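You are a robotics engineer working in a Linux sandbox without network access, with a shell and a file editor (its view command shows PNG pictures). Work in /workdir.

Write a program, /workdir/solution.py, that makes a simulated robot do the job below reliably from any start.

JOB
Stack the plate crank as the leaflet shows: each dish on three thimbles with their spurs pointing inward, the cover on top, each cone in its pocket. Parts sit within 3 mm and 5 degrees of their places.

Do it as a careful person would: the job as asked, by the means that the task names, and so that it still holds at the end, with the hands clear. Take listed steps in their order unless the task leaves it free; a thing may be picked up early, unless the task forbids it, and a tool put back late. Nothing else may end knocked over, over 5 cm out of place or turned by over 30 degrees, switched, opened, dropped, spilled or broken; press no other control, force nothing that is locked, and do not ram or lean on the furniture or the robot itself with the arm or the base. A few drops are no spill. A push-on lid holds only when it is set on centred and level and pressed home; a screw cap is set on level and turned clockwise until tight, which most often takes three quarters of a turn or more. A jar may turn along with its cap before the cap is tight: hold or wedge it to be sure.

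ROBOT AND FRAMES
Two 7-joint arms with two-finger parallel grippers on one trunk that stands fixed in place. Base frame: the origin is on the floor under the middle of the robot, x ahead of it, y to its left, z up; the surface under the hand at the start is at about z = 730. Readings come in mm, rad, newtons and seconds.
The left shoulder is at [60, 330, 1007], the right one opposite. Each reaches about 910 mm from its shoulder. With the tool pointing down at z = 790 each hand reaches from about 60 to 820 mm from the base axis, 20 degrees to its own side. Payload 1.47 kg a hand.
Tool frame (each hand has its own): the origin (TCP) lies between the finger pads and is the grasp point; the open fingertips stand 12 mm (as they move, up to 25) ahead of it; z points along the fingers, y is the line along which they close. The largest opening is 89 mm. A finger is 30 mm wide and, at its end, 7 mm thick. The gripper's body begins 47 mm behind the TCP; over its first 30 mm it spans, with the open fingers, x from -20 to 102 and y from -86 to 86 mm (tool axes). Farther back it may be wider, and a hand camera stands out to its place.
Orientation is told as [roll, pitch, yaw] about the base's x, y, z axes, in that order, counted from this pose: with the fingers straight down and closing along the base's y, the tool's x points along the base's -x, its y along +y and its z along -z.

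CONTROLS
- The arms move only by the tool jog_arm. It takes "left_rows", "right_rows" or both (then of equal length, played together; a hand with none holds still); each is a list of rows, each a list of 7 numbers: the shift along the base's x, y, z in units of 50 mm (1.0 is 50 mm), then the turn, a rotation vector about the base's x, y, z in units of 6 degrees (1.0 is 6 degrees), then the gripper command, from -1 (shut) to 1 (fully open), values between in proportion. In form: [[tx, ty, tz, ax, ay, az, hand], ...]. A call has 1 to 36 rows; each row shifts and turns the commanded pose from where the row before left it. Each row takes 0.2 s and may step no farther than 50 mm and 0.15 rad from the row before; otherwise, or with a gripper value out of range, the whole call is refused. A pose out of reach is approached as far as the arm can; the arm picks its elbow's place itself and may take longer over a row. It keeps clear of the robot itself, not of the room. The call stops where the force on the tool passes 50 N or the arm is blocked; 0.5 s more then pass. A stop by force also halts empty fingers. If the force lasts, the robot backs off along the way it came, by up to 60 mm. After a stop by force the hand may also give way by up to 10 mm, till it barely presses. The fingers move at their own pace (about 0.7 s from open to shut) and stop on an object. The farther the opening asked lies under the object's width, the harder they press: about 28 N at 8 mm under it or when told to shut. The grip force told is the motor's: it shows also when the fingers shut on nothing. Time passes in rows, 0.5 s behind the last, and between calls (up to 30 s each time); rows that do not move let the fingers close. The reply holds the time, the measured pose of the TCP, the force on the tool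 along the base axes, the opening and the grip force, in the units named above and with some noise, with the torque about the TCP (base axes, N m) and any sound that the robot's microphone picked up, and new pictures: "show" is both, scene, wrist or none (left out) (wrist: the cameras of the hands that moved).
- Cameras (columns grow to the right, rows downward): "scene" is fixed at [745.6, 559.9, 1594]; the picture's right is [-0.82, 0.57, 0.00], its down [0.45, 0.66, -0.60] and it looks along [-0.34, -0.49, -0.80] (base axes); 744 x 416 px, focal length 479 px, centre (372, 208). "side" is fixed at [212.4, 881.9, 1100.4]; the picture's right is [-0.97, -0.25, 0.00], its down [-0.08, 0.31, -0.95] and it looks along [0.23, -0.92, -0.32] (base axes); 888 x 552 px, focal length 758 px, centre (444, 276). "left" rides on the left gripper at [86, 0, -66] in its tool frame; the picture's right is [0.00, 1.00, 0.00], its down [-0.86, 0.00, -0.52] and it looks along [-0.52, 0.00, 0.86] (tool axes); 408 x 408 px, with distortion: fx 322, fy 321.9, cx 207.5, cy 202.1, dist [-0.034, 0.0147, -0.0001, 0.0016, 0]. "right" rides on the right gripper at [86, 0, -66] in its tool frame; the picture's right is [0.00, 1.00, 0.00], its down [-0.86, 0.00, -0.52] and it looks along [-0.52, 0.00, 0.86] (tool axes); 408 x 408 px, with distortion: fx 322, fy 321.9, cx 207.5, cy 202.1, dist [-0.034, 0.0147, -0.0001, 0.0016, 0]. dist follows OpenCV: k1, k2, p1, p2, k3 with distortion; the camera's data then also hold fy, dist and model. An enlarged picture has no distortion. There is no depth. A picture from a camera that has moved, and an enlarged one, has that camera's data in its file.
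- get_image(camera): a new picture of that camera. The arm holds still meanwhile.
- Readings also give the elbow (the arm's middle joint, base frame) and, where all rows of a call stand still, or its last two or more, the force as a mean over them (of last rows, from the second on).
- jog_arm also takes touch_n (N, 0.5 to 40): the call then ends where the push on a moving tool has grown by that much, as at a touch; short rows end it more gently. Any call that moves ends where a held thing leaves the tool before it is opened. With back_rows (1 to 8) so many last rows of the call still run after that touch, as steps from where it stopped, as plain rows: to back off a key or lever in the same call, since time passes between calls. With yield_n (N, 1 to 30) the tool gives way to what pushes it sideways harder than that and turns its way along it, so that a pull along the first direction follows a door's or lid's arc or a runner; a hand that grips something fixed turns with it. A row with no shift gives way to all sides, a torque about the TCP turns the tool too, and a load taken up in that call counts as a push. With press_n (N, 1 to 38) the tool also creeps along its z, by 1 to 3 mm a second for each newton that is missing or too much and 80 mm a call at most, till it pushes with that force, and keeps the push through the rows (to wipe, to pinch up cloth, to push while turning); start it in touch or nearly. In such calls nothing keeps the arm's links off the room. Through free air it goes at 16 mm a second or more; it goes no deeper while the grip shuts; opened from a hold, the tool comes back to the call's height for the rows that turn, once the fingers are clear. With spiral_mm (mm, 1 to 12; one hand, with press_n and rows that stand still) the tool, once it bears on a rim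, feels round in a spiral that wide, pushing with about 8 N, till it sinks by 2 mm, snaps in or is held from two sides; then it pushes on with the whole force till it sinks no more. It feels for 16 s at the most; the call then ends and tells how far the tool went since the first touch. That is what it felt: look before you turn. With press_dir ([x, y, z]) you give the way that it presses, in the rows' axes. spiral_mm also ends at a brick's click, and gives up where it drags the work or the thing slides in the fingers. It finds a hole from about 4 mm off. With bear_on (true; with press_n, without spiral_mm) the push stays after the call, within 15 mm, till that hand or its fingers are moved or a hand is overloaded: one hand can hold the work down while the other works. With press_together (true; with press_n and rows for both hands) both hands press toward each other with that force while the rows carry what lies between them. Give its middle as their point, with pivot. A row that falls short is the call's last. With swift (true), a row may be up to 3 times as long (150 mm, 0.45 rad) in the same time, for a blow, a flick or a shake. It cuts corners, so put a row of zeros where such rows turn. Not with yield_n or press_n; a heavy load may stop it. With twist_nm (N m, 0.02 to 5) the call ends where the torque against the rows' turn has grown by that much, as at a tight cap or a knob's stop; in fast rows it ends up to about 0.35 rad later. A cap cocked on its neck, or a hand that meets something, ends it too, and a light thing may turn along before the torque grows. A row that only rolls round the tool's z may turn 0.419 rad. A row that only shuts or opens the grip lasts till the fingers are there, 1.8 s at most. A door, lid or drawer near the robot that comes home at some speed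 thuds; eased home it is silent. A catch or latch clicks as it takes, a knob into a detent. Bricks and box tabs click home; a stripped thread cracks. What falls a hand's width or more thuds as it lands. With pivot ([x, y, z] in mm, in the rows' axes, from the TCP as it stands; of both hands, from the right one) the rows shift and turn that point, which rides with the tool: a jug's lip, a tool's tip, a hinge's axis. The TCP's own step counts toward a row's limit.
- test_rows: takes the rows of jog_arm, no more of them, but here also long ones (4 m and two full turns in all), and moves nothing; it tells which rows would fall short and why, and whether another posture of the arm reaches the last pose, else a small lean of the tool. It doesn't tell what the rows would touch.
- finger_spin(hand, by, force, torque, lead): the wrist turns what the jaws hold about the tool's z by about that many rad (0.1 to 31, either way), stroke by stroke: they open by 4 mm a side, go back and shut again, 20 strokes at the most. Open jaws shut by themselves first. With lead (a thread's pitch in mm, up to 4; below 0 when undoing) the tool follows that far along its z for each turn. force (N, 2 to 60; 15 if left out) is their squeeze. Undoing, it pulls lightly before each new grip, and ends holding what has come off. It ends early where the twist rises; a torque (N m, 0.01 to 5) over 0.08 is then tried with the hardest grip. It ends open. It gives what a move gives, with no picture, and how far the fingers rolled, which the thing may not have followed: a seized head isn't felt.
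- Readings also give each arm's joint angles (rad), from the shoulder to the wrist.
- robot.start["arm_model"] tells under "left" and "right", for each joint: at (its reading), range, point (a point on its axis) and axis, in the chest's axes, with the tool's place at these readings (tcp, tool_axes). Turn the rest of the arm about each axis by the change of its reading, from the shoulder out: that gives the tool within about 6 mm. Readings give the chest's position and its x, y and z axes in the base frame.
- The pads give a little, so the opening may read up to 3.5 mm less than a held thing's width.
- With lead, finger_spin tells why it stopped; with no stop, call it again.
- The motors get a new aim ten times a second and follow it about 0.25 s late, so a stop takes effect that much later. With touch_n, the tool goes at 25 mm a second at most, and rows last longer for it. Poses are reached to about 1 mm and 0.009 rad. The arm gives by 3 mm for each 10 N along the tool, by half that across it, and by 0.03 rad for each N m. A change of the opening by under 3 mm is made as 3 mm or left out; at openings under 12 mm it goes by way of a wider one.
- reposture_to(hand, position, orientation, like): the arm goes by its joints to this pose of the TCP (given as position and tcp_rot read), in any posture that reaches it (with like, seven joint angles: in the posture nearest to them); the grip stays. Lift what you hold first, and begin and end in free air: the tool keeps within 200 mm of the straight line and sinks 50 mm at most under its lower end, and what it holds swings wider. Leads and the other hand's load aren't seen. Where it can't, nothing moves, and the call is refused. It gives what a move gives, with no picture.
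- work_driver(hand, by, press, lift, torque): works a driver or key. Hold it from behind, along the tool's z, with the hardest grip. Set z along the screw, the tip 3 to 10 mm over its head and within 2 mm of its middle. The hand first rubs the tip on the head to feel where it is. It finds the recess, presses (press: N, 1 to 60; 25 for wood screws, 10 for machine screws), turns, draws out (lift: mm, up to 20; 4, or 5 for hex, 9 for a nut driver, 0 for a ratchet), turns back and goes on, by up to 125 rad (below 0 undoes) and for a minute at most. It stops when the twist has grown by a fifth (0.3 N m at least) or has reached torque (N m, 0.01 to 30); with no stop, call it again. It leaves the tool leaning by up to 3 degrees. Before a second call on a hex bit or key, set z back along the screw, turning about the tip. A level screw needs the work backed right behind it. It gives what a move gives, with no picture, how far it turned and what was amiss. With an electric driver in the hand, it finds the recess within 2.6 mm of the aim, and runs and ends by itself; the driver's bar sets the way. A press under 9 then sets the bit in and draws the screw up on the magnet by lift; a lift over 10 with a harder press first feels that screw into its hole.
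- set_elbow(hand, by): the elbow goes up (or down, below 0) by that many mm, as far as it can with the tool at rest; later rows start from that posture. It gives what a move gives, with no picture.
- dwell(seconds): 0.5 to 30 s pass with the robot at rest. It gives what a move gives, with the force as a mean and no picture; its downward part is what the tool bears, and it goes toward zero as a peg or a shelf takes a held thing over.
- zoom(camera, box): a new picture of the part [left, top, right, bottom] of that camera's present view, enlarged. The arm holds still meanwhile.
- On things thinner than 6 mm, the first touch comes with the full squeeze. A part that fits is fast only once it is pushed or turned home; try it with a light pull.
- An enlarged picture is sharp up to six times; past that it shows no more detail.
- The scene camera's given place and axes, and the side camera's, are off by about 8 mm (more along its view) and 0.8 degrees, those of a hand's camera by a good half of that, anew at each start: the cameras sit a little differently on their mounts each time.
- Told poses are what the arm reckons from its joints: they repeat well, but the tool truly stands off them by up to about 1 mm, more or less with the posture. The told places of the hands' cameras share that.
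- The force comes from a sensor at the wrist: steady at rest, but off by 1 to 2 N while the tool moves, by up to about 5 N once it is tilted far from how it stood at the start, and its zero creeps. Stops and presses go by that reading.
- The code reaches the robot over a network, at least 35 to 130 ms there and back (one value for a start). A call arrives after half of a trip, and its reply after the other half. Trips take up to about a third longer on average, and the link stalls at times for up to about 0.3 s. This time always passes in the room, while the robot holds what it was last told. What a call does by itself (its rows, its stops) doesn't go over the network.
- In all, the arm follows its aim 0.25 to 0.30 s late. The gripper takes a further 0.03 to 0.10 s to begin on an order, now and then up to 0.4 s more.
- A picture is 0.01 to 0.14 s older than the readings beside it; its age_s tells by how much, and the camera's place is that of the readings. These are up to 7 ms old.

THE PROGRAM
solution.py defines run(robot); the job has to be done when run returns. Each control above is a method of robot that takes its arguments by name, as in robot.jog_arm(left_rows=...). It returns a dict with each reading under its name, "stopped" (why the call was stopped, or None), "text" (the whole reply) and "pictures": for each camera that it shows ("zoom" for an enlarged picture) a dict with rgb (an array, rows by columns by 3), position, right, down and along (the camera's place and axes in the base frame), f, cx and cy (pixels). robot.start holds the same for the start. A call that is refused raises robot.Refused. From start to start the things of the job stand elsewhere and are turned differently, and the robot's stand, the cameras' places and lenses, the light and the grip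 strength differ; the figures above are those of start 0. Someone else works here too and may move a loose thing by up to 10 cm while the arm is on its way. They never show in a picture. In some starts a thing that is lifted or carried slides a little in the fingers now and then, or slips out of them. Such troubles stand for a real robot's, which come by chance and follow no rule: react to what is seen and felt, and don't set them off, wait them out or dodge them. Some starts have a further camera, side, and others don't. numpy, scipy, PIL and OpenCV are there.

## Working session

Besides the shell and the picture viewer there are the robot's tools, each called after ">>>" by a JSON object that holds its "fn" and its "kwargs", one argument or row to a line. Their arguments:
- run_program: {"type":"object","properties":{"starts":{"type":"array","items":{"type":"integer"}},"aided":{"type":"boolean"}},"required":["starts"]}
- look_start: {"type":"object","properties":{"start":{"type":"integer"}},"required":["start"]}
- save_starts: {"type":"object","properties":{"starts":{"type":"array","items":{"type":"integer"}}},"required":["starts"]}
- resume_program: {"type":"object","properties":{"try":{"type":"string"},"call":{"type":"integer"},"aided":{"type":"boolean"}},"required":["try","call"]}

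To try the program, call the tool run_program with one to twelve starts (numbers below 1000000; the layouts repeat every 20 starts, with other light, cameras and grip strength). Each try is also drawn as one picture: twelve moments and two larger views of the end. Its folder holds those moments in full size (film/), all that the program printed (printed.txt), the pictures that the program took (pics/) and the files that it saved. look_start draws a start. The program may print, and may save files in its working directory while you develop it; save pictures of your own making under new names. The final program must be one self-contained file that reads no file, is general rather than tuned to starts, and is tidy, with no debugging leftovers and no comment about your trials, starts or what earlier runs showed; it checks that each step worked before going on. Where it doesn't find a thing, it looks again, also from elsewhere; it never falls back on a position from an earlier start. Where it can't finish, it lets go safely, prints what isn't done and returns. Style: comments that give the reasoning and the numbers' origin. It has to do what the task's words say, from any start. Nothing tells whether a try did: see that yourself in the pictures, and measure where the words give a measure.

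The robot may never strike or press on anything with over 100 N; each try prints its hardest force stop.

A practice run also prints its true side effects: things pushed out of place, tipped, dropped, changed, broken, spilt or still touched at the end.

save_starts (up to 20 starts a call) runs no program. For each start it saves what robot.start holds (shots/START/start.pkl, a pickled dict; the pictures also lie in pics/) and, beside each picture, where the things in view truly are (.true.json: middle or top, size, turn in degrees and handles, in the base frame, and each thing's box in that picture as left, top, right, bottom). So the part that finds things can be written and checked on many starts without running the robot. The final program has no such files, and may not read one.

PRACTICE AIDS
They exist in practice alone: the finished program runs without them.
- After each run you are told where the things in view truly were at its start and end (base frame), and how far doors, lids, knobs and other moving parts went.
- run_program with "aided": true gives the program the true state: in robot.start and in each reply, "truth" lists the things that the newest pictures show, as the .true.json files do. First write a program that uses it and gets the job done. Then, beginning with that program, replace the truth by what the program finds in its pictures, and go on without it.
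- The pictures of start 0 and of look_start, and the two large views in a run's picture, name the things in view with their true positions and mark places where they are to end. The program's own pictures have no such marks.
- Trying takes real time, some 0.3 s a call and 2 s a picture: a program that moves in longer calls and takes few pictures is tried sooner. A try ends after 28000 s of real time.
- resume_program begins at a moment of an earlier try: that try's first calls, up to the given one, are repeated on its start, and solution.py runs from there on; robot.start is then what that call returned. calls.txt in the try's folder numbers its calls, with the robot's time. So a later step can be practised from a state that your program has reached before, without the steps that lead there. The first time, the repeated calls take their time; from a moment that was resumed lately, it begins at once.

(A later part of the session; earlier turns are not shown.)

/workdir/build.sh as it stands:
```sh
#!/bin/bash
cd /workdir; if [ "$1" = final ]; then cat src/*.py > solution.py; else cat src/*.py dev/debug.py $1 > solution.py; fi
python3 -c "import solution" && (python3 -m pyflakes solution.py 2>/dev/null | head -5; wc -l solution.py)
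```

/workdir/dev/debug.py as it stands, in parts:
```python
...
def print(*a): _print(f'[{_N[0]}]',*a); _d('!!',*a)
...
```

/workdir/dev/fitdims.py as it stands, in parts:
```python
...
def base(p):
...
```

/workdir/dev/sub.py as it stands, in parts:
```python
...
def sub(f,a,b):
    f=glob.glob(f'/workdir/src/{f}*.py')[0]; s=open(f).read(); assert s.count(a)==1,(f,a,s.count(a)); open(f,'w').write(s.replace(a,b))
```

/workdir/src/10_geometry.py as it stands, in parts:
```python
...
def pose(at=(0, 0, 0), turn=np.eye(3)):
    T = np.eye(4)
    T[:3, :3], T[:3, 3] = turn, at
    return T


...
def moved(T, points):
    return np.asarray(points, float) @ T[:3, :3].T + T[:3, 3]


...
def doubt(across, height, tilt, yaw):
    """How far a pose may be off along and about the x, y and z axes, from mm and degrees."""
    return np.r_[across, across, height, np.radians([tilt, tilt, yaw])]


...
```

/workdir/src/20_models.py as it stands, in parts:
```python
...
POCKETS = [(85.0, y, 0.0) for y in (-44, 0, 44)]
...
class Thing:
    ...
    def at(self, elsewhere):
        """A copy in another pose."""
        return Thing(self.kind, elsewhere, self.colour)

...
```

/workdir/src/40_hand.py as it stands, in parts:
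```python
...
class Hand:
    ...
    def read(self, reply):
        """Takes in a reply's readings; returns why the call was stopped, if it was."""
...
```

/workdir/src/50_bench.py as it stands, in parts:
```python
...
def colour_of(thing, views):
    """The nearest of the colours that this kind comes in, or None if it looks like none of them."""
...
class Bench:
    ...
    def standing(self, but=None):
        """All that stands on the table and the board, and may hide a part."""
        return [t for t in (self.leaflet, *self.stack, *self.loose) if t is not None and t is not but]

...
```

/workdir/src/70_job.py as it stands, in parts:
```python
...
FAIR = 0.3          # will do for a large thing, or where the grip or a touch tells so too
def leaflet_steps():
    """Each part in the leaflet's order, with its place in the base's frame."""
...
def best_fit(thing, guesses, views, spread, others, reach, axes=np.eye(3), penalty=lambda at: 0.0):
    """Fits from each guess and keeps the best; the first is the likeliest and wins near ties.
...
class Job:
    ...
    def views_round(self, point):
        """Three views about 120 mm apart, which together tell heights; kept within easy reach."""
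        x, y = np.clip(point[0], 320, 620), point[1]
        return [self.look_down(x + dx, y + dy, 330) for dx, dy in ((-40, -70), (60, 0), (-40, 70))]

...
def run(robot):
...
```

```bash
cd /workdir && sed -n 1,330p src/70_job.py
```

```text
# ----------------------------------------------------------------------------------------------
# The job
# ----------------------------------------------------------------------------------------------

# Parts and places are looked at from this height over the final pose: there the tips are clear of
# the tallest part, and the camera is still near enough to measure to half a millimetre.
HOVER = 45.0
# How far a part goes down in touch with others: a peg, the columns round a dish, a pocket.
TRAVEL_IN = {'thimble': 9.0, 'dish': 30.0, 'cover': 9.0, 'cone': 6.0}
# How much lower a part may hang after sliding in the fingers; a dish then tips about its wall.
SAG = {'thimble': 8.0, 'dish': 35.0, 'cover': 8.0, 'cone': 8.0}
# Shares of matched edges. An edge between faces that are lit alike doesn't show, so a right fit
# matches only a half to four fifths of them; a wrong one matches a third at best.
CLEAR = 0.4         # tells by itself that a part is there
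FAIR = 0.3          # will do for a large thing, or where the grip or a touch tells so too


def leaflet_steps():
    """Each part in the leaflet's order, with its place in the base's frame."""
    for tier, colour in enumerate(DISHES):
        z = PLATE_TOP + tier * TIER
        for x, y, _ in COLUMNS:
            yield Thing('thimble', flat(x, y, z, heading((-x, -y))))
        yield Thing('dish', flat(z=z + SPUR_TOP), colour)
    yield Thing('cover', flat(z=PLATE_TOP + len(DISHES) * TIER))
    for (x, y, _), colour in zip(POCKETS, CONES):
        yield Thing('cone', flat(x, y, PLATE_TOP), colour)


def levelled(at):
    """The base lies flat on the board, whatever a fit makes of its height and tilt."""
    return flat(*at[:2, 3], BOARD_Z, yaw_of(at))


def best_fit(thing, guesses, views, spread, others, reach, axes=np.eye(3), penalty=lambda at: 0.0):
    """Fits from each guess and keeps the best; the first is the likeliest and wins near ties.

    Returns the share of matched edges, scaled down where less than half a small part (60 mm) shows.
    """
    results = []
    for k, guess in enumerate(guesses):
        fitted = thing.at(guess)
        share, length = fit([fitted], views, spread, others, reach, axes)
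        results.append((share * min(1, length / 60) + 0.02 * (k == 0) - penalty(fitted.pose), fitted.pose))
    share, thing.pose = max(results, key=lambda result: result[0])
    return share


class Job:
    def __init__(self, robot):
        self.right, self.left = Hand(robot, 'right'), Hand(robot, 'left')
        self.hand = self.left           # the one at work; the other one waits at its own side
        self.bench = Bench()
        self.wanted = None              # the part that this step asks for, posed in the base's frame
        self.held = None                # the part in the hand, with its pose in the tool frame
        self.width = 0.0                # of the held part between the jaws
        self.sag = 0.0                  # how much lower than believed it may hang
        self.attempt = None             # the tool pose that is being tried
        self.shunned = []               # those that have failed in this step

    # ---- Getting about ----

    def travel(self, goal, opening=None, exact=True):
        """Up, across and down, crossing as low as keeps hand and load 20 mm from everything."""
        hand = self.hand
        bodies = [(hand_shape(round(max(hand.opening, opening or 0))), np.eye(4))]
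        if self.held:
            bodies += [(self.held.shape, pose((0, 0, sag)) @ self.held.pose) for sag in (0, self.sag)]
        lowest = max(hand.pose[2, 3], goal[2, 3])
        for height in lowest + np.arange(0, 300, 25) if self.bench.base else [lowest]:
            up, over = lifted(hand.pose, height - hand.pose[2, 3]), lifted(goal, height - goal[2, 3])
            # The way is checked every 25 mm or 15 degrees, less than a finger's width.
            count = 2 + int(apart(up, over) / 25 + abs(hand.twist(up) - hand.twist(over)) / 15)
            if not self.bench.base or all(self.bench.gaps(shape, tool @ at).min() >= 20 for shape, at in bodies
                                          for tool in hand.path(up, over, np.linspace(0, 1, count))):
                break
        if up[2, 3] > hand.pose[2, 3] + 3:
            hand.move(up, exact=False)
        hand.raise_elbow()
        if over[2, 3] > goal[2, 3] + 3:
            hand.move(over, opening, exact)
            hand.raise_elbow()
        hand.move(goal, opening, exact)

    def park(self):
        """Beside the board's end and well above it, out of the other arm's way."""
        at = np.array([350.0, 470.0 * self.hand.sign, 1000.0])
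        if norm(self.hand.pose[:3, 3] - at) > 30:
            self.travel(tool_pose(at, self.hand.bearing(at) + 180), exact=False)

    def use(self, hand):
        if hand is not self.hand:
            self.park()
            self.hand = hand

    def look_down(self, x, y, height=350.0):
        """The camera is mounted at 31 degrees to the fingers; tipped by that, it looks straight down."""
        self.travel(self.hand.facing((x, y, BOARD_Z), height, 180, 31), None if self.held else OPEN, exact=False)
        return self.hand.look()

    # ---- Finding things ----

    def sweep(self, hand, shift=0.0):
        """Views from 350 mm, 440 mm wide: most of this hand's side of the table shows in two or more."""
        self.use(hand)
        ys = (-40, -260, -480) if hand is self.right else (370, 150)
        return [self.look_down(x + shift / 2, y + shift)
                for k, y in enumerate(ys) for x in (370, 600)[::-1 if k % 2 else 1]]

    def views_round(self, point):
        """Three views about 120 mm apart, which together tell heights; kept within easy reach."""
        x, y = np.clip(point[0], 320, 620), point[1]
        return [self.look_down(x + dx, y + dy, 330) for dx, dy in ((-40, -70), (60, 0), (-40, 70))]

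    def calibrate(self):
        """Ties this hand and its camera to the base: by one touch, and by views from four sides."""
        hand, base = self.hand, self.bench.base
        middle = base.pose[:3, 3]
        # The shut tips touch the plate between its pegs. A miss of over 4 mm is no error of the
        # arm, but the board or a peg.
        plate = tool_pose(middle + (0, 0, PLATE_TOP + fingertips(0)), hand.bearing(middle) + 60)
        self.travel(lifted(plate, 60), 0)
        hand.move(lifted(plate, 10))
        touched = hand.feel(lifted(plate, -8), 3, 1.5)
        error = plate[2, 3] - hand.pose[2, 3]
        hand.move(lifted(plate, 60))
        if not touched or abs(error) > 4:
            raise Trouble('the base is not where it was seen')
        hand.shift((0, 0, error))
        # An error of the mount turns with the hand while the base doesn't, and the two distances
        # tell its shift from its tilt.
        views = []
        for twist, distance in ((-140, 270), (-60, 210), (60, 270), (140, 210)):
            tool = hand.facing(moved(base.pose, (20, 0, PLATE_TOP)), distance, hand.bearing(middle) + 180 + twist)
            self.travel(tool, OPEN, exact=False)
            views.append(hand.look())
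        seen = base.at(base.pose)
        fit([seen], views, doubt(15, 0.05, 0.05, 4), reach=12, calibrate=True)
        if min(fit([seen.at(seen.pose)], [view], doubt(0.5, 0.5, 0.1, 0.2), reach=1)[0] for view in views) < CLEAR:
            hand.mount = hand.told_mount
            raise Trouble('the views of the base disagree')
        hand.mount_doubt = 1.0
        # The rack's bare ceramic serves as a grey card.
        rack = moved(seen.pose, [[(98, y, 21) for y in range(-60, 61, 5)]])
        hand.cast = hand.cast + np.median(np.vstack([view.tint(rack)[0] for view in views]), 0) - TINTS['ceramic']
        # Each arm's told positions are up to about 1 mm off; the second one adopts the first one's.
        if hand is self.left and apart(seen.pose, base.pose) < 5:
            hand.shift(base.pose[:3, 3] - seen.pose[:3, 3])
        else:
            base.pose = levelled(seen.pose)

    def find_base(self, views):
        """Before calibration the camera may be 15 mm off along its view, hence three heights."""
        share, base = max((find_one('base', views, WORK_AREA, range(0, 360, 5), BOARD_Z + dz, 8)
                           for dz in (0, -12, 12)), key=lambda found: found[0])
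        if share < FAIR:
            raise Trouble("the base doesn't show")
        self.bench.base = self.bench.base or base
        self.bench.move_stack(levelled(base.pose))

    def tie_to_base(self, views):
        """Finds the base and calibrates on it; the base may be moved meanwhile, so this may take several tries."""
        bench = self.bench
        for shift in (0, 60, -60, 30):
            try:
                if not bench.base:
                    self.find_base(self.sweep(self.hand, shift) if shift else views)
                elif shift:
                    self.find_base(self.views_round(bench.base.middle + (shift / 2, 0, 0)))
                self.calibrate()
                return
            except Trouble as trouble:
                print(f'Looking again: {trouble}.')
        raise Stuck("the base can't be found")

    def find_leaflet(self):
        """The hands have to keep clear of it. It's seen slantwise from over the board, to take it all in."""
        hand, y = self.hand, self.bench.base.pose[1, 3]
        for shift in (-90, -200, 20):
            self.travel(hand.facing((750, y + shift, 860), 420, hand.bearing((500, y)) - 35, -12), exact=False)
            share, leaflet = find_one('leaflet', [hand.look()], BEHIND_BOARD, np.arange(-15, 15.1, 1.5), TABLE_Z, 15)
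            if share > CLEAR:
                return leaflet
        print('No leaflet shows behind the board.')
        return None

    def survey(self):
        """Finds the base, the leaflet, the board and the parts."""
        bench, views = self.bench, self.sweep(self.right)
        self.tie_to_base(views)
        bench.leaflet = self.find_leaflet()
        views += self.sweep(self.left)
        self.tie_to_base(views)
        for shift in (0, 70, -70):
            if shift:
                views = self.sweep(self.right, shift) + self.sweep(self.left, shift)
            # The board lies along the table's edge; 0.75 degrees move its ends by 6 mm, within a fit's reach.
            share, board = find_one('board', views, WORK_AREA, np.arange(-9, 9.1, 0.75), TABLE_Z, 8)
            if share > FAIR:
                break
        else:
            raise Stuck("the board can't be found")
        bench.board = board
        # Fallen parts are slow to search for; that is done when a part is missed.
        bench.take_stock(views, WORK_AREA, fallen=False, leniency=0.65)

    def look_round(self, point):
        """A part isn't where it was: it may have been moved by 100 mm, or have fallen near here."""
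        self.bench.take_stock(self.views_round(point), [(middle - 150, middle + 150) for middle in point[:2]])

    def candidates(self, wanted):
        """The parts that would do. The nearest to the stack go first, while the stack is still low.

        If none is known, the whole table is searched again, each time from other places.
        """
        for shift in (0, 70, -70, None):
            parts = [t for t in self.bench.loose if (t.kind, t.colour) == (wanted.kind, wanted.colour)]
            if parts:
                return sorted(parts, key=lambda t: (not t.sure, apart(t.pose, self.bench.base.pose)))
            if shift is not None:
                views = self.sweep(self.right, shift) + self.sweep(self.left, shift)
                self.bench.take_stock(views, WORK_AREA, leniency=0.65)
        raise Stuck(f'no {wanted} can be found')

    def look_aslant(self, thing, twist):
        """A view of a part from one side, from as near as the hand has room."""
        hand = self.hand
        for distance in (170, 220, 270, 330):
            tool = hand.facing(thing.middle, distance, hand.bearing(thing.middle) + 180 + twist)
            if crowding(self.bench, tool, 40, None, 15) < np.inf:
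                break
        self.travel(tool, 40, exact=False)
        return hand.look(thing.corners, 20)

    def sight(self, thing, grasp):
        """Measures a loose part from close by. How it is turned may have been misjudged from afar."""
        if thing.rest is UPRIGHT:
            self.travel(lifted(thing.pose @ grasp.tool, HOVER), grasp.opening)
            views, spread = [self.hand.look(thing.corners, 14)], self.bench.settle(thing)
            guesses = [thing.pose @ flat(yaw=yaw) for yaw in (range(0, 360, 20) if thing.kind in SMALL else [0])]
        else:
            # A fallen part may be propped on something, and it takes two views to tell its height.
            views, spread = [self.look_aslant(thing, twist) for twist in (-110, 110)], doubt(3, 4, 6, 8)
            guesses = [thing.pose] + [thing.spot @ pose(turn=about('z', yaw) @ about('y', slope)) @ rest
                                      for yaw in (0, 180) for slope in (0, -15, 15) for rest in RESTS[thing.kind][1:]]
        if best_fit(thing, guesses, views, spread, self.bench.standing(thing), 6) < CLEAR:
            self.bench.loose.remove(thing)
            self.bench.mirages.append(thing.at(guesses[0]))
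            self.look_round(thing.middle)
            raise Trouble(f"the {thing} isn't where it was seen")

    def measure_stack(self, view, others):
        """The stack as this view has it, which takes out the arm's error in this posture."""
        bench = self.bench
        still, pushed = ([thing.at(thing.pose) for thing in bench.stack] for _ in range(2))
        share, length = fit(still, [view], doubt(1.2, 0.7, 0.05, 0.4), others, 3)
        # The base is loose, too. It has been pushed if a fit that may roam matches better, and lies
        # farther off than twice the arm's error. Such a fit finds a little more by chance.
        fit(pushed, [view], doubt(6, 0.7, 0.05, 2), others, 12)
        roaming, _ = fit(pushed, [view], doubt(3, 0.7, 0.05, 1.5), others, 4)
        if roaming > max(share, CLEAR + 0.05) and not alike(bench.base.pose, pushed[0].pose, doubt(2, 5, 1, 1.4)):
            bench.move_stack(levelled(pushed[0].pose))
            return pushed
        if share < FAIR or length < 60:
            self.find_base(self.views_round(bench.base.middle))
            raise Trouble("the stack isn't where it was seen")
        return still

    # ---- Handling parts ----

    def reaches(self, hand, poses):
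        self.use(hand)                  # or the other arm might count as being in the way
        return hand.can_follow(poses)

    def plan(self, thing, goals, placing, check_reach=True):
        """The best move to one of the goals, or None. Changing hands takes time, so it costs a little."""
        hands = [(0.0 if hand is self.hand else 0.7, hand) for hand in (self.right, self.left)]
        offered = PLACING[thing.kind] + ([] if placing else MAKESHIFT[thing.kind])
        return choose_move(self.bench, hands, thing, offered, goals, self.shunned, check_reach and self.reaches)

    def plan_stop(self, thing, goals):
        """A move that stands the part up in a free spot, or else lays it so that this can be done next."""
        between = (thing.pose[:3, 3] + self.bench.base.pose[:3, 3]) / 2
        self.bench.loose.remove(thing)
        try:
            spots = self.bench.free_spots(thing, between)
            rests = [UPRIGHT] if thing.rest is UPRIGHT else [UPRIGHT, thing.rest]
            for rest, spot in itertools.product(rests, spots):
                turned = [spot @ flat(yaw=yaw) for yaw in range(0, 360, 30)]
                if not self.plan(thing, [(0, at @ rest) for at in turned], False, False):
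                    continue
                # Each way of turning it there costs what the move from there on would.
                onward = goals if rest is UPRIGHT else [(0, at) for at in turned]
                moves = [(self.plan(thing.at(at @ rest), onward, rest is UPRIGHT, False), at @ rest) for at in turned]
                move = self.plan(thing, [(move.cost, stop) for move, stop in moves if move], False)
                if move and self.plan(thing.at(move.goal), onward, rest is UPRIGHT):
                    return move
        finally:
            self.bench.loose.append(thing)
        return None

    def choose(self, parts, goals):
        """The first part that the hands can take, the move, and whether it ends in the part's place."""
        for thing in parts:
            move = thing.rest is UPRIGHT and self.plan(thing, goals, True)
            if move:
                return thing, move, True
            move = self.plan_stop(thing, goals)
            if move:
                return thing, move, False
        self.look_round(parts[0].middle)
        raise Trouble(f'the hands have no way to take the {parts[0]}')

    def take(self, parts, goals):
        """Picks one of the parts up; returns the pose to take it to, and whether that is its place."""
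        for _ in range(4):
            thing, move, direct = self.choose(parts, goals)
            self.use(move.hand)
            hand, grasp, thing.pose = move.hand, move.grasp, move.start
            self.sight(thing, grasp)
            tool = thing.pose @ grasp.tool
            # The plan holds if the part is about where it was thought to be; else it's made anew.
            if (alike(move.start, thing.pose, doubt(5, 5, 6, 10))
                    and crowding(self.bench, tool, grasp.opening, thing, 3) < np.inf):
                break
        else:
            raise Trouble(f"the {thing} doesn't show the same way twice")
        self.attempt, upright = tool, thing.rest is UPRIGHT
        if not upright:
```

```bash
cd /workdir && sed -n 331,800p src/70_job.py
```

```text
            self.travel(lifted(tool, HOVER), grasp.opening)
        hand.move(lifted(tool, HOVER - 8))      # across first, while the tips are clear of the part
        # A fallen part lies so low that the tips should all but touch the ground.
        if hand.feel(tool if upright else lifted(tool, -1), 5, 3) and hand.pose[2, 3] > tool[2, 3] + 2:
            raise Trouble(f'the fingers met something {hand.pose[2, 3] - tool[2, 3]:.0f} mm above the {thing}')
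        hand.fingers(0)
        self.width, self.sag = grasp.width, SAG[thing.kind]
        if not self.gripping():
            width = hand.opening
            hand.fingers(grasp.opening)
            raise Trouble(f'the jaws closed to {width:.0f} mm on the {thing}')
        self.bench.loose.remove(thing)
        self.held = thing.at(inv(hand.pose) @ thing.pose)
        self.held.pose[1, 3] = inv(grasp.tool)[1, 3]        # the jaws centre what they grip
        self.attempt = None                     # a part that slips out now is no fault of the grasp
        hand.move(lifted(hand.pose, 25))
        self.attempt = move.goal @ grasp.tool
        return move.goal, direct

    def gripping(self):
        """The pads give, so the opening may read up to 3.5 mm under the part's width."""
        return -4.5 < self.hand.opening - self.width < 3

    def confirm_grip(self):
        if not self.gripping():
            raise Trouble(f'the {self.held} left the fingers')

    def measure_held(self, view):
        """Where the part sits in the fingers now: it may have shifted in them since it was taken."""
        tool = view.tool
        thing = self.held.at(tool @ self.held.pose)
        # The pads fix it best across them. A cone's flat side fixes its yaw, and a dish's doesn't show.
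        spin = {'dish': 0.01, 'cone': 0.6}.get(thing.kind, 4)
        spread = np.r_[1.5, 0.8, 1, np.radians([0.7, 2, spin])]
        share = best_fit(thing, [thing.pose], [view], spread, (), 3, tool[:3, :3])
        strayed = norm(step_between(self.held.pose, inv(tool) @ thing.pose)[:5] / spread[:5]) > 2.5

        def unlikeliness(at):
            """A part slides out of the pads more readily than across them or round in them."""
            step = step_between(inv(tool) @ thing.pose, inv(tool) @ at)
            return 0.012 * norm(step[:2]) + 0.003 * abs(step[2]) + 0.012 * np.degrees(norm(step[3:]))

        # A slide keeps to the plane of the pads, and turns the part about their middle, 15 mm past
        # the TCP. The farther it would be, the clearer it has to show; but no more than a plain fit
        # that has itself strayed by 2.5 times its spread.
        slid = thing.at(thing.pose)
        guesses = [tool @ pose((x, 0, z + 15), about('y', angle)) @ pose((0, 0, -15)) @ self.held.pose
                   for x, z, angle in itertools.product((0, -6, 6), (0, 4, 8), (0, -12, 12))]
        gain = best_fit(slid, guesses, [view], spread * (3, 1, 4, 1, 4, 2), (), 5, tool[:3, :3], unlikeliness) - share
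        if gain > 0.03 * (not strayed):
            thing.pose = slid.pose
            share = best_fit(thing, [thing.pose], [view], spread, (), 2, tool[:3, :3])
        if share < FAIR:
            raise Trouble(f"the {thing} doesn't show properly in the fingers")
        self.held.pose = inv(tool) @ thing.pose
        return thing

    def aim(self, goal):
        """From above the goal, measures part and stack in one view; returns the goal and the tool's pose."""
        hand = self.hand
        place = inv(self.bench.base.pose) @ goal
        tool = goal @ inv(self.held.pose)
        for _ in range(4):
            above = lifted(tool, HOVER)
            if apart(above, hand.pose) < 25:
                hand.move(above)
            else:
                self.travel(above)
            view = hand.look(np.vstack([moved(hand.pose, self.held.corners), self.held.at(goal).corners]), 22)
            thing = self.measure_held(view)
            goal = self.measure_stack(view, [thing])[0].pose @ place
            before, tool = tool, goal @ inv(self.held.pose)
            on_bench = self.bench.base.pose @ place @ inv(self.held.pose)
            if crowding(self.bench, on_bench, self.width + 8, None, 1.5) == np.inf:
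                raise Trouble(f'the {thing} has shifted too far in the fingers')
            # A small correction is made on the way down; after a larger one it's worth a new look.
            if alike(before, tool, doubt(4, 4, 4, 6)):
                return goal, tool
        raise Trouble(f'the {self.held} keeps shifting in the fingers')

    def put(self, goal):
        """Lowers the held part till it is felt to rest at the right height, and lets go."""
        hand, kind = self.hand, self.held.kind
        for _ in range(3):
            seat, tool = self.aim(goal)
            hand.fingers(0)                     # for a fresh reading: time has passed over the picture
            self.confirm_grip()
            hand.move(lifted(tool, TRAVEL_IN[kind] + 6))
            # A dish is held by one side and would tip on its spurs, so it stops just above them. The
            # others are pushed home lightly, aiming low by the arm's error and what it gives.
            touched = hand.feel(lifted(tool, 0.2 if kind == 'dish' else -2.5), 3, 1.5)
            # Caught on a peg's taper or a pocket's chamfer, a part is centred by a firmer push.
            if kind != 'dish' and 3 < hand.pose[2, 3] - tool[2, 3] < 7.5:
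                hand.feel(lifted(tool, -4), 7, 1.5)
            # A cone has under a millimetre of play in its pocket. If it's still caught, feel round.
            if kind == 'cone' and 3 < hand.pose[2, 3] - tool[2, 3] < 7.5:
                hand.jog([[0.0] * 6 + [hand.command]] * 3, press_n=4, spiral_mm=2.5, press_dir=[0, 0, -1])
            self.confirm_grip()
            # Over half way in, a part that only rubs drops home once the fingers open.
            proud = touched * (hand.pose[2, 3] - tool[2, 3])
            if proud < 3:
                return self.let_go(seat)
            print(f'The {self.held} stopped {proud:.1f} mm above its seat; aiming again.')
        raise Trouble(f"the {self.held} won't go home")

    def set_down(self, stop):
        """Lets the held part go just above the board: a push could squeeze a cone's spire out of the pads."""
        tool = stop @ inv(self.held.pose)
        self.travel(lifted(tool, 12 + self.sag))
        self.hand.feel(lifted(tool, 1.8), 3, 2)
        self.confirm_grip()
        self.let_go(stop)

    def let_go(self, at):
        """Opens by only 5 mm a side, to spare the neighbours. The part is loose until it's been checked."""
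        thing, self.held = self.held.at(at), None
        self.bench.loose.append(thing)
        self.hand.fingers(self.width + 10)
        self.hand.move(lifted(self.hand.pose, HOVER))
        return thing

    def check(self, thing, place):
        """Looks whether the part has stayed in its place.

        Of the 3 mm and 5 degrees allowed, 0.9 mm and 2 degrees are kept back for the error of measuring.
        """
        view = self.hand.look(thing.corners, 25)
        stack = self.measure_stack(view, [thing])
        goal = stack[0].pose @ place
        spin = 0.01 if thing.kind == 'dish' else 4
        share = best_fit(thing, [goal], [view], doubt(1.5, 0.8, 1.5, spin), stack, 3)
        error = step_between(goal, thing.pose)
        shift, turn = norm(error[:3]), np.degrees(norm(error[3:]))
        if share < FAIR:
            raise Trouble(f"the {thing} doesn't show in its place")
        if shift > 2.1 or turn > 3:
            raise Trouble(f'the {thing} sits {shift:.1f} mm and {turn:.1f} degrees off its place')
        self.bench.loose.remove(thing)
        self.bench.stacked.append(thing.at(self.bench.base.pose @ place))

    def look_for(self, lost):
        """Finds a part that has left the fingers. Above its place it mostly drops in, turned or cocked."""
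        bench, point = self.bench, self.hand.pose[:3, 3]
        place = bench.base.pose @ self.wanted.pose
        if apart(place, self.hand.pose) < 80:
            thing = lost.at(place)
            views = [self.look_aslant(thing, twist) for twist in (-110, 110)]
            # A dish that is caught on a thimble's top lies 21 mm higher on that side.
            tips = [UPRIGHT] + [pose((0, 0, 10), about('y', 13))] * (lost.kind == 'dish')
            guesses = [place @ flat(yaw=yaw) @ tip for tip in tips for yaw in range(0, 360, 20)]
            if best_fit(thing, guesses, views, doubt(3, 3, 4, 8), bench.standing(), 6) > CLEAR:
                bench.loose.append(thing)
                return
        self.look_round(point)

    def empty_hand(self):
        """What the hand still holds is set down on the board; what it has lost is looked for."""
        hand, held = self.hand, self.held
        if not held:
            return
        hand.fingers(0)
        if hand.opening < 2:                    # thinner than any part
            self.held = None
            hand.fingers(self.width + 10)
            self.look_for(held)
            return
        if not self.gripping():
            # It has slid till the jaws caught its peg or spire, which ends 45 mm above the grip.
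            self.width, self.sag = hand.opening + 1, 45.0

        def awkwardness(stop):
            """By preference near by and upright; a tight spot is still better than none."""
            tool = stop @ inv(held.pose)
            cost = hand.strain(tool) + apart(tool, hand.pose) / 200 + 3 * (tilt_of(stop) > 45)
            return cost if cost == np.inf else cost + min(20, crowding(self.bench, tool, self.width + 10, None))

        spots = self.bench.free_spots(held, hand.pose[:3, 3])[:6]
        self.set_down(min((spot @ flat(yaw=yaw) @ rest for spot in spots for yaw in range(0, 360, 30)
                           for rest in RESTS[held.kind]), key=awkwardness))

    def do_step(self, wanted):
        """Gets one part into its place. A fallen one takes up to three moves; the other rounds are spare."""
        self.wanted, self.shunned = wanted, []
        for _ in range(12):
            self.attempt = None
            try:
                self.empty_hand()
                goals = [(0, self.bench.base.pose @ wanted.pose @ flat(yaw=yaw))
                         for yaw in ALIKE_IN_PLACE.get(wanted.kind, [0])]
                goal, direct = self.take(self.candidates(wanted), goals)
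                if direct:
                    place = inv(self.bench.base.pose) @ goal
                    self.check(self.put(goal), place)
                    return
                self.set_down(goal)
            except Trouble as trouble:
                print(f'Trying again: {trouble}.')
                if self.attempt is not None:
                    self.shunned.append(self.attempt)
        raise Stuck(f"the {wanted} didn't get into its place")

    def withdraw(self):
        """Sets down what is still held, at a second try if need be, and takes the hand away."""
        for action in (self.empty_hand, self.empty_hand, self.park):
            try:
                action()
            except Trouble as trouble:
                print(f'While clearing the hands: {trouble}.')


def run(robot):
    job = Job(robot)
    steps = list(leaflet_steps())
    try:
        job.survey()
        for step in steps:
            job.do_step(step)
        print('The crank is stacked.')
    except Exception as reason:         # whatever the cause, tell what is left and clear the hands
        print(f'Stopping: {reason}. Not done:', ', '.join(map(str, steps[len(job.bench.stacked):])))
    job.withdraw()
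```

```bash
cd /workdir && ls runs/030_start71 runs/030_start71/film && ls runs/030_start71/pics | tail -20 && cat mont.py
```

```text
runs/030_start71:
calls.txt
film
film.png
pics
printed.txt
solution.py

runs/030_start71/film:
00_0s.png
01_26s.png
02_68s.png
03_94s.png
04_132s.png
05_166s.png
06_240s.png
07_298s.png
08_375s.png
09_469s.png
10_646s.png
11_742s.png
454_zoom.json
454_zoom.png
461_zoom.json
461_zoom.png
468_zoom.json
468_zoom.png
473_zoom.json
473_zoom.png
482_zoom.json
482_zoom.png
490_zoom.json
490_zoom.png
497_zoom.json
497_zoom.png
512_zoom.json
512_zoom.png
521_zoom.json
521_zoom.png
527_zoom.json
527_zoom.png
import pickle, numpy as np, cv2, sys
from PIL import Image
for g in range(0,20,10):
    ims=[]
    for s in range(g,g+10):
        d=pickle.load(open(f'shots/{s}/start.pkl','rb'))
        P=d['pictures'] if 'pictures' in d else d
        im=P['scene']['rgb'].copy()
        print(s,[k for k in ('scene','side','left','right') if k in P],im.shape,P['left']['rgb'].shape,P['left']['f'],d['left_position'],d['right_position'],P['scene']['position'],d['chest position'])
        im=cv2.resize(im,(744,416))
        cv2.putText(im,str(s),(5,25),0,1,(255,255,0),2)
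        ims.append(im)
    m=np.vstack([np.hstack(ims[i:i+2]) for i in range(0,10,2)])
    Image.fromarray(m).save(f'pics/m{g}.png')
```

```bash
cd /workdir && cat > dev/endm.py <<'EOF'
"""montage of the last pictures of runs: python3 dev/endm.py out.png n run..."""
import sys, glob, cv2, numpy as np
out, n, runs = sys.argv[1], int(sys.argv[2]), sys.argv[3:]
rows = []
for r in runs:
    fs = sorted(glob.glob(f'{r}/pics/*_zoom.png'), key=lambda f: int(f.split('/')[-1].split('_')[0]))[-n:]
    ims = []
    for f in fs:
        im = cv2.resize(cv2.imread(f), (400, 400), interpolation=cv2.INTER_AREA)
        cv2.putText(im, r.split('/')[-1] + ' ' + f.split('/')[-1][:3], (4, 16), 0, 0.5, (0, 255, 255), 1)
        ims.append(im)
    while len(ims) % 4: ims.append(np.zeros_like(ims[0]))
    rows += [np.hstack(ims[i:i + 4]) for i in range(0, len(ims), 4)]
cv2.imwrite(out, np.vstack(rows))
EOF
python3 dev/endm.py pics/end71.png 12 runs/030_start71
```

```text
(no output)
```

View /workdir/pics/end71.png

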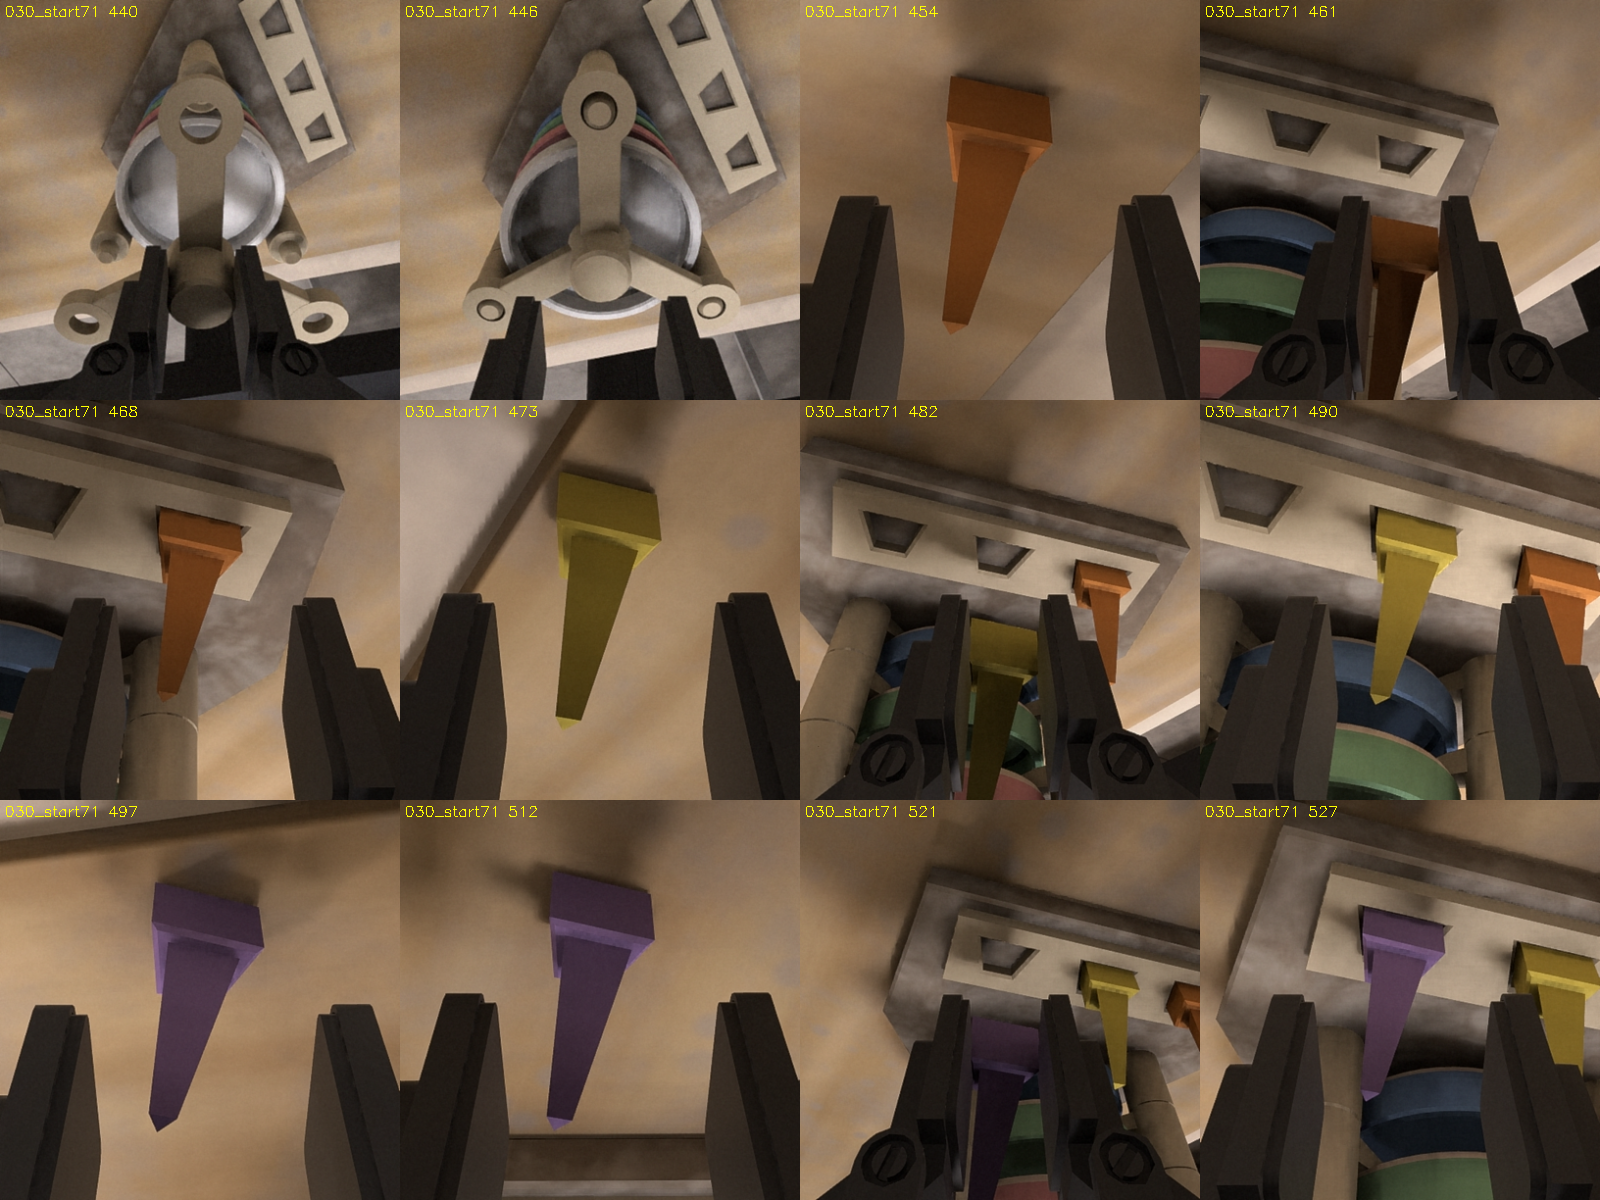

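```bash
cd /workdir && cp -r src /tmp/src_tidy1 && cat dev/debug.py && cat dev/faults.py && cat dev/sub.py
```

```text
# ======== development hooks ========
import pickle, sys, time, builtins
_LOG=[]; _VIEWS=[]; _T=[0.0]; _TRUTH=[None]; _N=[0]; _OUT=[]
def _d(*a): _OUT.append(f'[{_N[0]} {_T[0]:.0f}s] '+' '.join(str(x) for x in a))
_print=print
def print(*a): _print(f'[{_N[0]}]',*a); _d('!!',*a)
def _ps(T): return f'({T[0,3]:.1f},{T[1,3]:.1f},{T[2,3]:.1f}) y{yaw_of(T):.1f} t{tilt_of(T):.1f}'
def _st(s): return f'd({s[0]:.1f},{s[1]:.1f},{s[2]:.1f}|'+','.join(f'{a:.1f}' for a in np.degrees(s[3:]))+')'
class _Robot:
    def __init__(s,r): s._r=r; s.start=r.start; s.Refused=r.Refused
    def __getattr__(s,n):
        f=getattr(s._r,n)
        def g(**k):
            r=f(**k); _N[0]+=1; _T[0]=r.get('time_s',_T[0])
            if r.get('truth'): _TRUTH[0]=r['truth']
            if r.get('stopped') and 'spiral_mm' not in k and ('touch_n' not in k or 'touch' not in r['stopped']): _d('STOP',r['stopped'],[(r[h+'_position'],r[h+'_opening']) for h in('left','right') if h+'_rows' in k])
            if 'spiral_mm' in k: _d('SPIRAL',r['text'][r['text'].find('right_elbow'):].replace('\n',' ')[35:400])
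            for key in r:
                if 'sound' in key or 'heard' in key: _d('SOUND',key,r[key])
                if 'fall short' in key: _d('short',str(r[key])[:170])
            return r
        return g
def _wrap(cls,name,after):
    f=getattr(cls,name) if cls else globals()[name]
    def g(*a,**k):
        t=time.process_time(); r=f(*a,**k); after(r,time.process_time()-t,*a,**k); return r
    setattr(cls,name,g) if cls else globals().__setitem__(name,g)
_wrap(Hand,'read',lambda r,t,h,rep:setattr(h,'force',np.array(rep[h.side+'_wrist_force'])))
def _look(v,t,h,*a,**k):
    v.n=len(_VIEWS); _VIEWS.append(dict(call=_N[0],f=v.f,centre=v.centre,told_tool=v.told_tool,opening=h.opening,side=h.side,mount=h.mount,told_mount=h.told_mount,offset=h.offset,cast=h.cast,truth=_TRUTH[0]))
_wrap(Hand,'look',_look)
def _bf(r,t,thing,starts,views,spread,others,*a,**k):
    who=sys._getframe(2).f_code.co_name; _d(' ',who,f'v{views[0].n}',thing,f'q{r:.2f}',_ps(thing.pose),_st(np.kron(np.eye(2),(a[1] if len(a)>1 else np.eye(3)).T)@step_between(starts[0],thing.pose)),f'n{len(starts)}')
    _LOG.append((who,views[0].n,r,[(thing.kind,thing.pose)],[(o.kind,o.pose) for o in others],starts[0]))
_wrap(None,'best_fit',_bf)
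_fit=fit
def fit(things,views,spread,others=(),*a,**k):
    p=things[0].pose; r=_fit(things,views,spread,others,*a,**k); who=sys._getframe(1).f_code.co_name
    if who in('measure_stack','calibrate','<genexpr>','find_one','weigh'):
        if who in('measure_stack','calibrate') or who=='find_one' and r[0]>.45: _d(' ',who,f'v{views[0].n}',things[0],f'q{r[0]:.2f} L{r[1]:.0f}',_ps(things[0].pose),_st(step_between(p,things[0].pose)))
        if who=='measure_stack': _LOG.append((who,views[0].n,r[0],[(o.kind,o.pose) for o in things],[(o.kind,o.pose) for o in others],p))
    return r
_wrap(Hand,'feel',lambda r,t,h,goal,n,s,**k:_d('  feel',r,_st(step_between(goal,h.pose)),h.force,h.opening))
_wrap(Hand,'fingers',lambda r,t,h,o:_d('  fingers',o,h.opening,h.force))
def _plan(m,t,job,thing,goals,placing,chk=True):
    if not chk: return
    if m: _d('plan',thing,_ps(thing.pose),m.hand.side,f'cost {m.cost:.1f} to {_ps(m.goal)} L{np.degrees(norm(yaw_and_lean(m.start@m.grasp.tool)[1])):.0f}/{np.degrees(norm(yaw_and_lean(m.goal@m.grasp.tool)[1])):.0f} w{m.grasp.width} az{wrap(yaw_and_lean(m.grasp.tool)[0]-180):.0f} lean{np.degrees(np.arcsin(m.grasp.tool[2,0])):.0f} at{m.grasp.tool[:3,3].round()} tw {m.hand.twist(m.start@m.grasp.tool):.0f}/{m.hand.twist(m.goal@m.grasp.tool):.0f} {t:.1f}s')
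    else: _d('plan',thing,_ps(thing.pose),'NONE',f'{t:.1f}s')
_wrap(Job,'plan',_plan)
_wrap(Bench,'take_stock',lambda r,t,b,*a,**k:_d('stock',f'{t:.0f}s',', '.join(f'{x} {x.pose[:3,3].round()}'+(f' t{tilt_of(x.pose):.0f}' if tilt_of(x.pose)>2 else '') for x in b.loose)))
_JOB=[]
_wrap(Job,'__init__',lambda r,t,j,*a:_JOB.append(j))
_run=run
def run(robot):
    try: _run(_Robot(robot))
    finally:
        j=_JOB[0]; open('debug.txt','w').write('\n'.join(_OUT)+'\n')
        pickle.dump(dict(log=_LOG,views=_VIEWS,things=[(t.kind,t.colour,t.pose) for t in [j.bench.board]+j.bench.standing() if t]),open('debug.pkl','wb'))

# ======== development only: provoked faults ========
_all=list(leaflet_steps())
FAULTS=[]
def leaflet_steps():
    for k,f in PLAN:
        FAULTS[:]=[]; t=_all[k]
        if t.kind=='cover': t=t.at(flat(z=PLATE_TOP+TIER))
        t.faults=list(f); yield t
_ds=Job.do_step
def _do(job,w): FAULTS[:]=w.faults; _d('#### step',w,w.faults); return _ds(job,w)
Job.do_step=_do
_put=Job.put
def _fput(job,goal):
    if not FAULTS: return _put(job,goal)
    f=FAULTS.pop(0); h=job.hand
    if f[0]=='drop':   # ('drop', share of the way, extra tilt)
        tool=lifted(goal@inv(job.held.pose),HOVER); a=lifted(h.pose,tool[2,3]-h.pose[2,3]+10); h.move(a)
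        mid=h.path(h.aim,lifted(tool,10),[f[1]])[0]; mid=mid@pose(turn=about('y',f[2])); h.move(mid,exact=False); h.fingers(job.width+20); h.fingers(0); raise Trouble('dropped on purpose')
    if f[0]=='slip':   # ('slip', height, dx): aim, then let go from there
        seat,tool=job.aim(goal); h.move(pose((f[2],0,0))@lifted(tool,f[1])); h.fingers(job.width+8); h.fingers(0); raise Trouble('slipped on purpose')
    if f[0]=='catch':   # ('catch', height): let it stand on the board, grip it higher up, and lift
        h.move(lifted(h.pose,-24)); h.fingers(job.width+8); h.move(lifted(h.pose,f[1])); h.fingers(0); h.move(lifted(h.pose,30)); raise Trouble('caught on purpose')
    if f[0]=='indish':
        at=job.bench.base.pose@flat(f[1],0,PLATE_TOP+SPUR_TOP+30); at[:3,:3]=goal[:3,:3]; job.travel(at@inv(job.held.pose)); h.fingers(job.width+8); h.move(lifted(h.pose,40)); h.fingers(0); raise Trouble('into the dish on purpose')
    if f[0]=='misset':
        return _put(job,goal@flat(f[1],0,0,f[2]))
Job.put=_fput
_do2=Job.do_step
def _do3(job,w):
    for f in [f for f in w.faults if f[0]=='shiftbase']:
        w.faults.remove(f); job.bench.move_stack(nudged(job.bench.base.pose,np.r_[f[1],f[2],0,0,0,np.radians(f[3])]))
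    return _do2(job,w)
Job.do_step=_do3
import glob
def sub(f,a,b):
    f=glob.glob(f'/workdir/src/{f}*.py')[0]; s=open(f).read(); assert s.count(a)==1,(f,a,s.count(a)); open(f,'w').write(s.replace(a,b))
```

```bash
cd /workdir && python3 - <<'EOF'
exec(open('dev/sub.py').read())
sub('70', '''    def withdraw(self):''', '''    def inspect(self, steps):
        """Looks the finished crank over from above its rack; returns the steps that have come undone.

        Only the cover and the cones are free to leave. Pegs and pockets hold them, so one that has
        been knocked is far from its place, and any view that shows it there will do.
        """
        bench, undone = self.bench, []
        views = self.views_round(moved(bench.base.pose, POCKETS[1]))
        for step, thing in itertools.product(steps, [t for t in bench.stacked if t.kind in ('cover', 'cone')]):
            if str(step) == str(thing):
                share = max(best_fit(thing.at(thing.pose), [thing.pose], [view], doubt(1.5, 1, 1, 1),
                                     bench.standing(thing), 3) for view in views)
                if share < FAIR:
                    bench.stacked.remove(thing)
                    undone.append(step)
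        return undone

    def withdraw(self):''')
EOF
cat > /tmp/plan.py <<'EOF'

_ds=Job.do_step
def _probe(job):
    b=job.bench; old=list(b.stacked)
    have={str(t) for t in b.stacked}
    b.stacked+= [s.at(b.base.pose@s.pose) for s in leaflet_steps() if s.kind in('cover','cone') and str(s) not in have]
    vs=job.views_round(moved(b.base.pose, POCKETS[1]))
    for t in b.stacked:
        if t.kind in('cover','cone'):
            print('PROBE',t,'present' if str(t) in have else 'absent',[round(best_fit(t.at(t.pose),[t.pose],[v],doubt(1.5,1,1,1),b.standing(t),3),2) for v in vs],[colour_of(t,[v]) for v in vs] if t.colour else '')
    b.stacked=old
def _do(job,w):
    if w.kind=='cover' or w.colour=='yellow': _probe(job)
    _ds(job,w)
    if w.colour=='purple': _probe(job)
Job.do_step=_do
EOF
./build.sh /tmp/plan.py
```

```text
1823 solution.py
```

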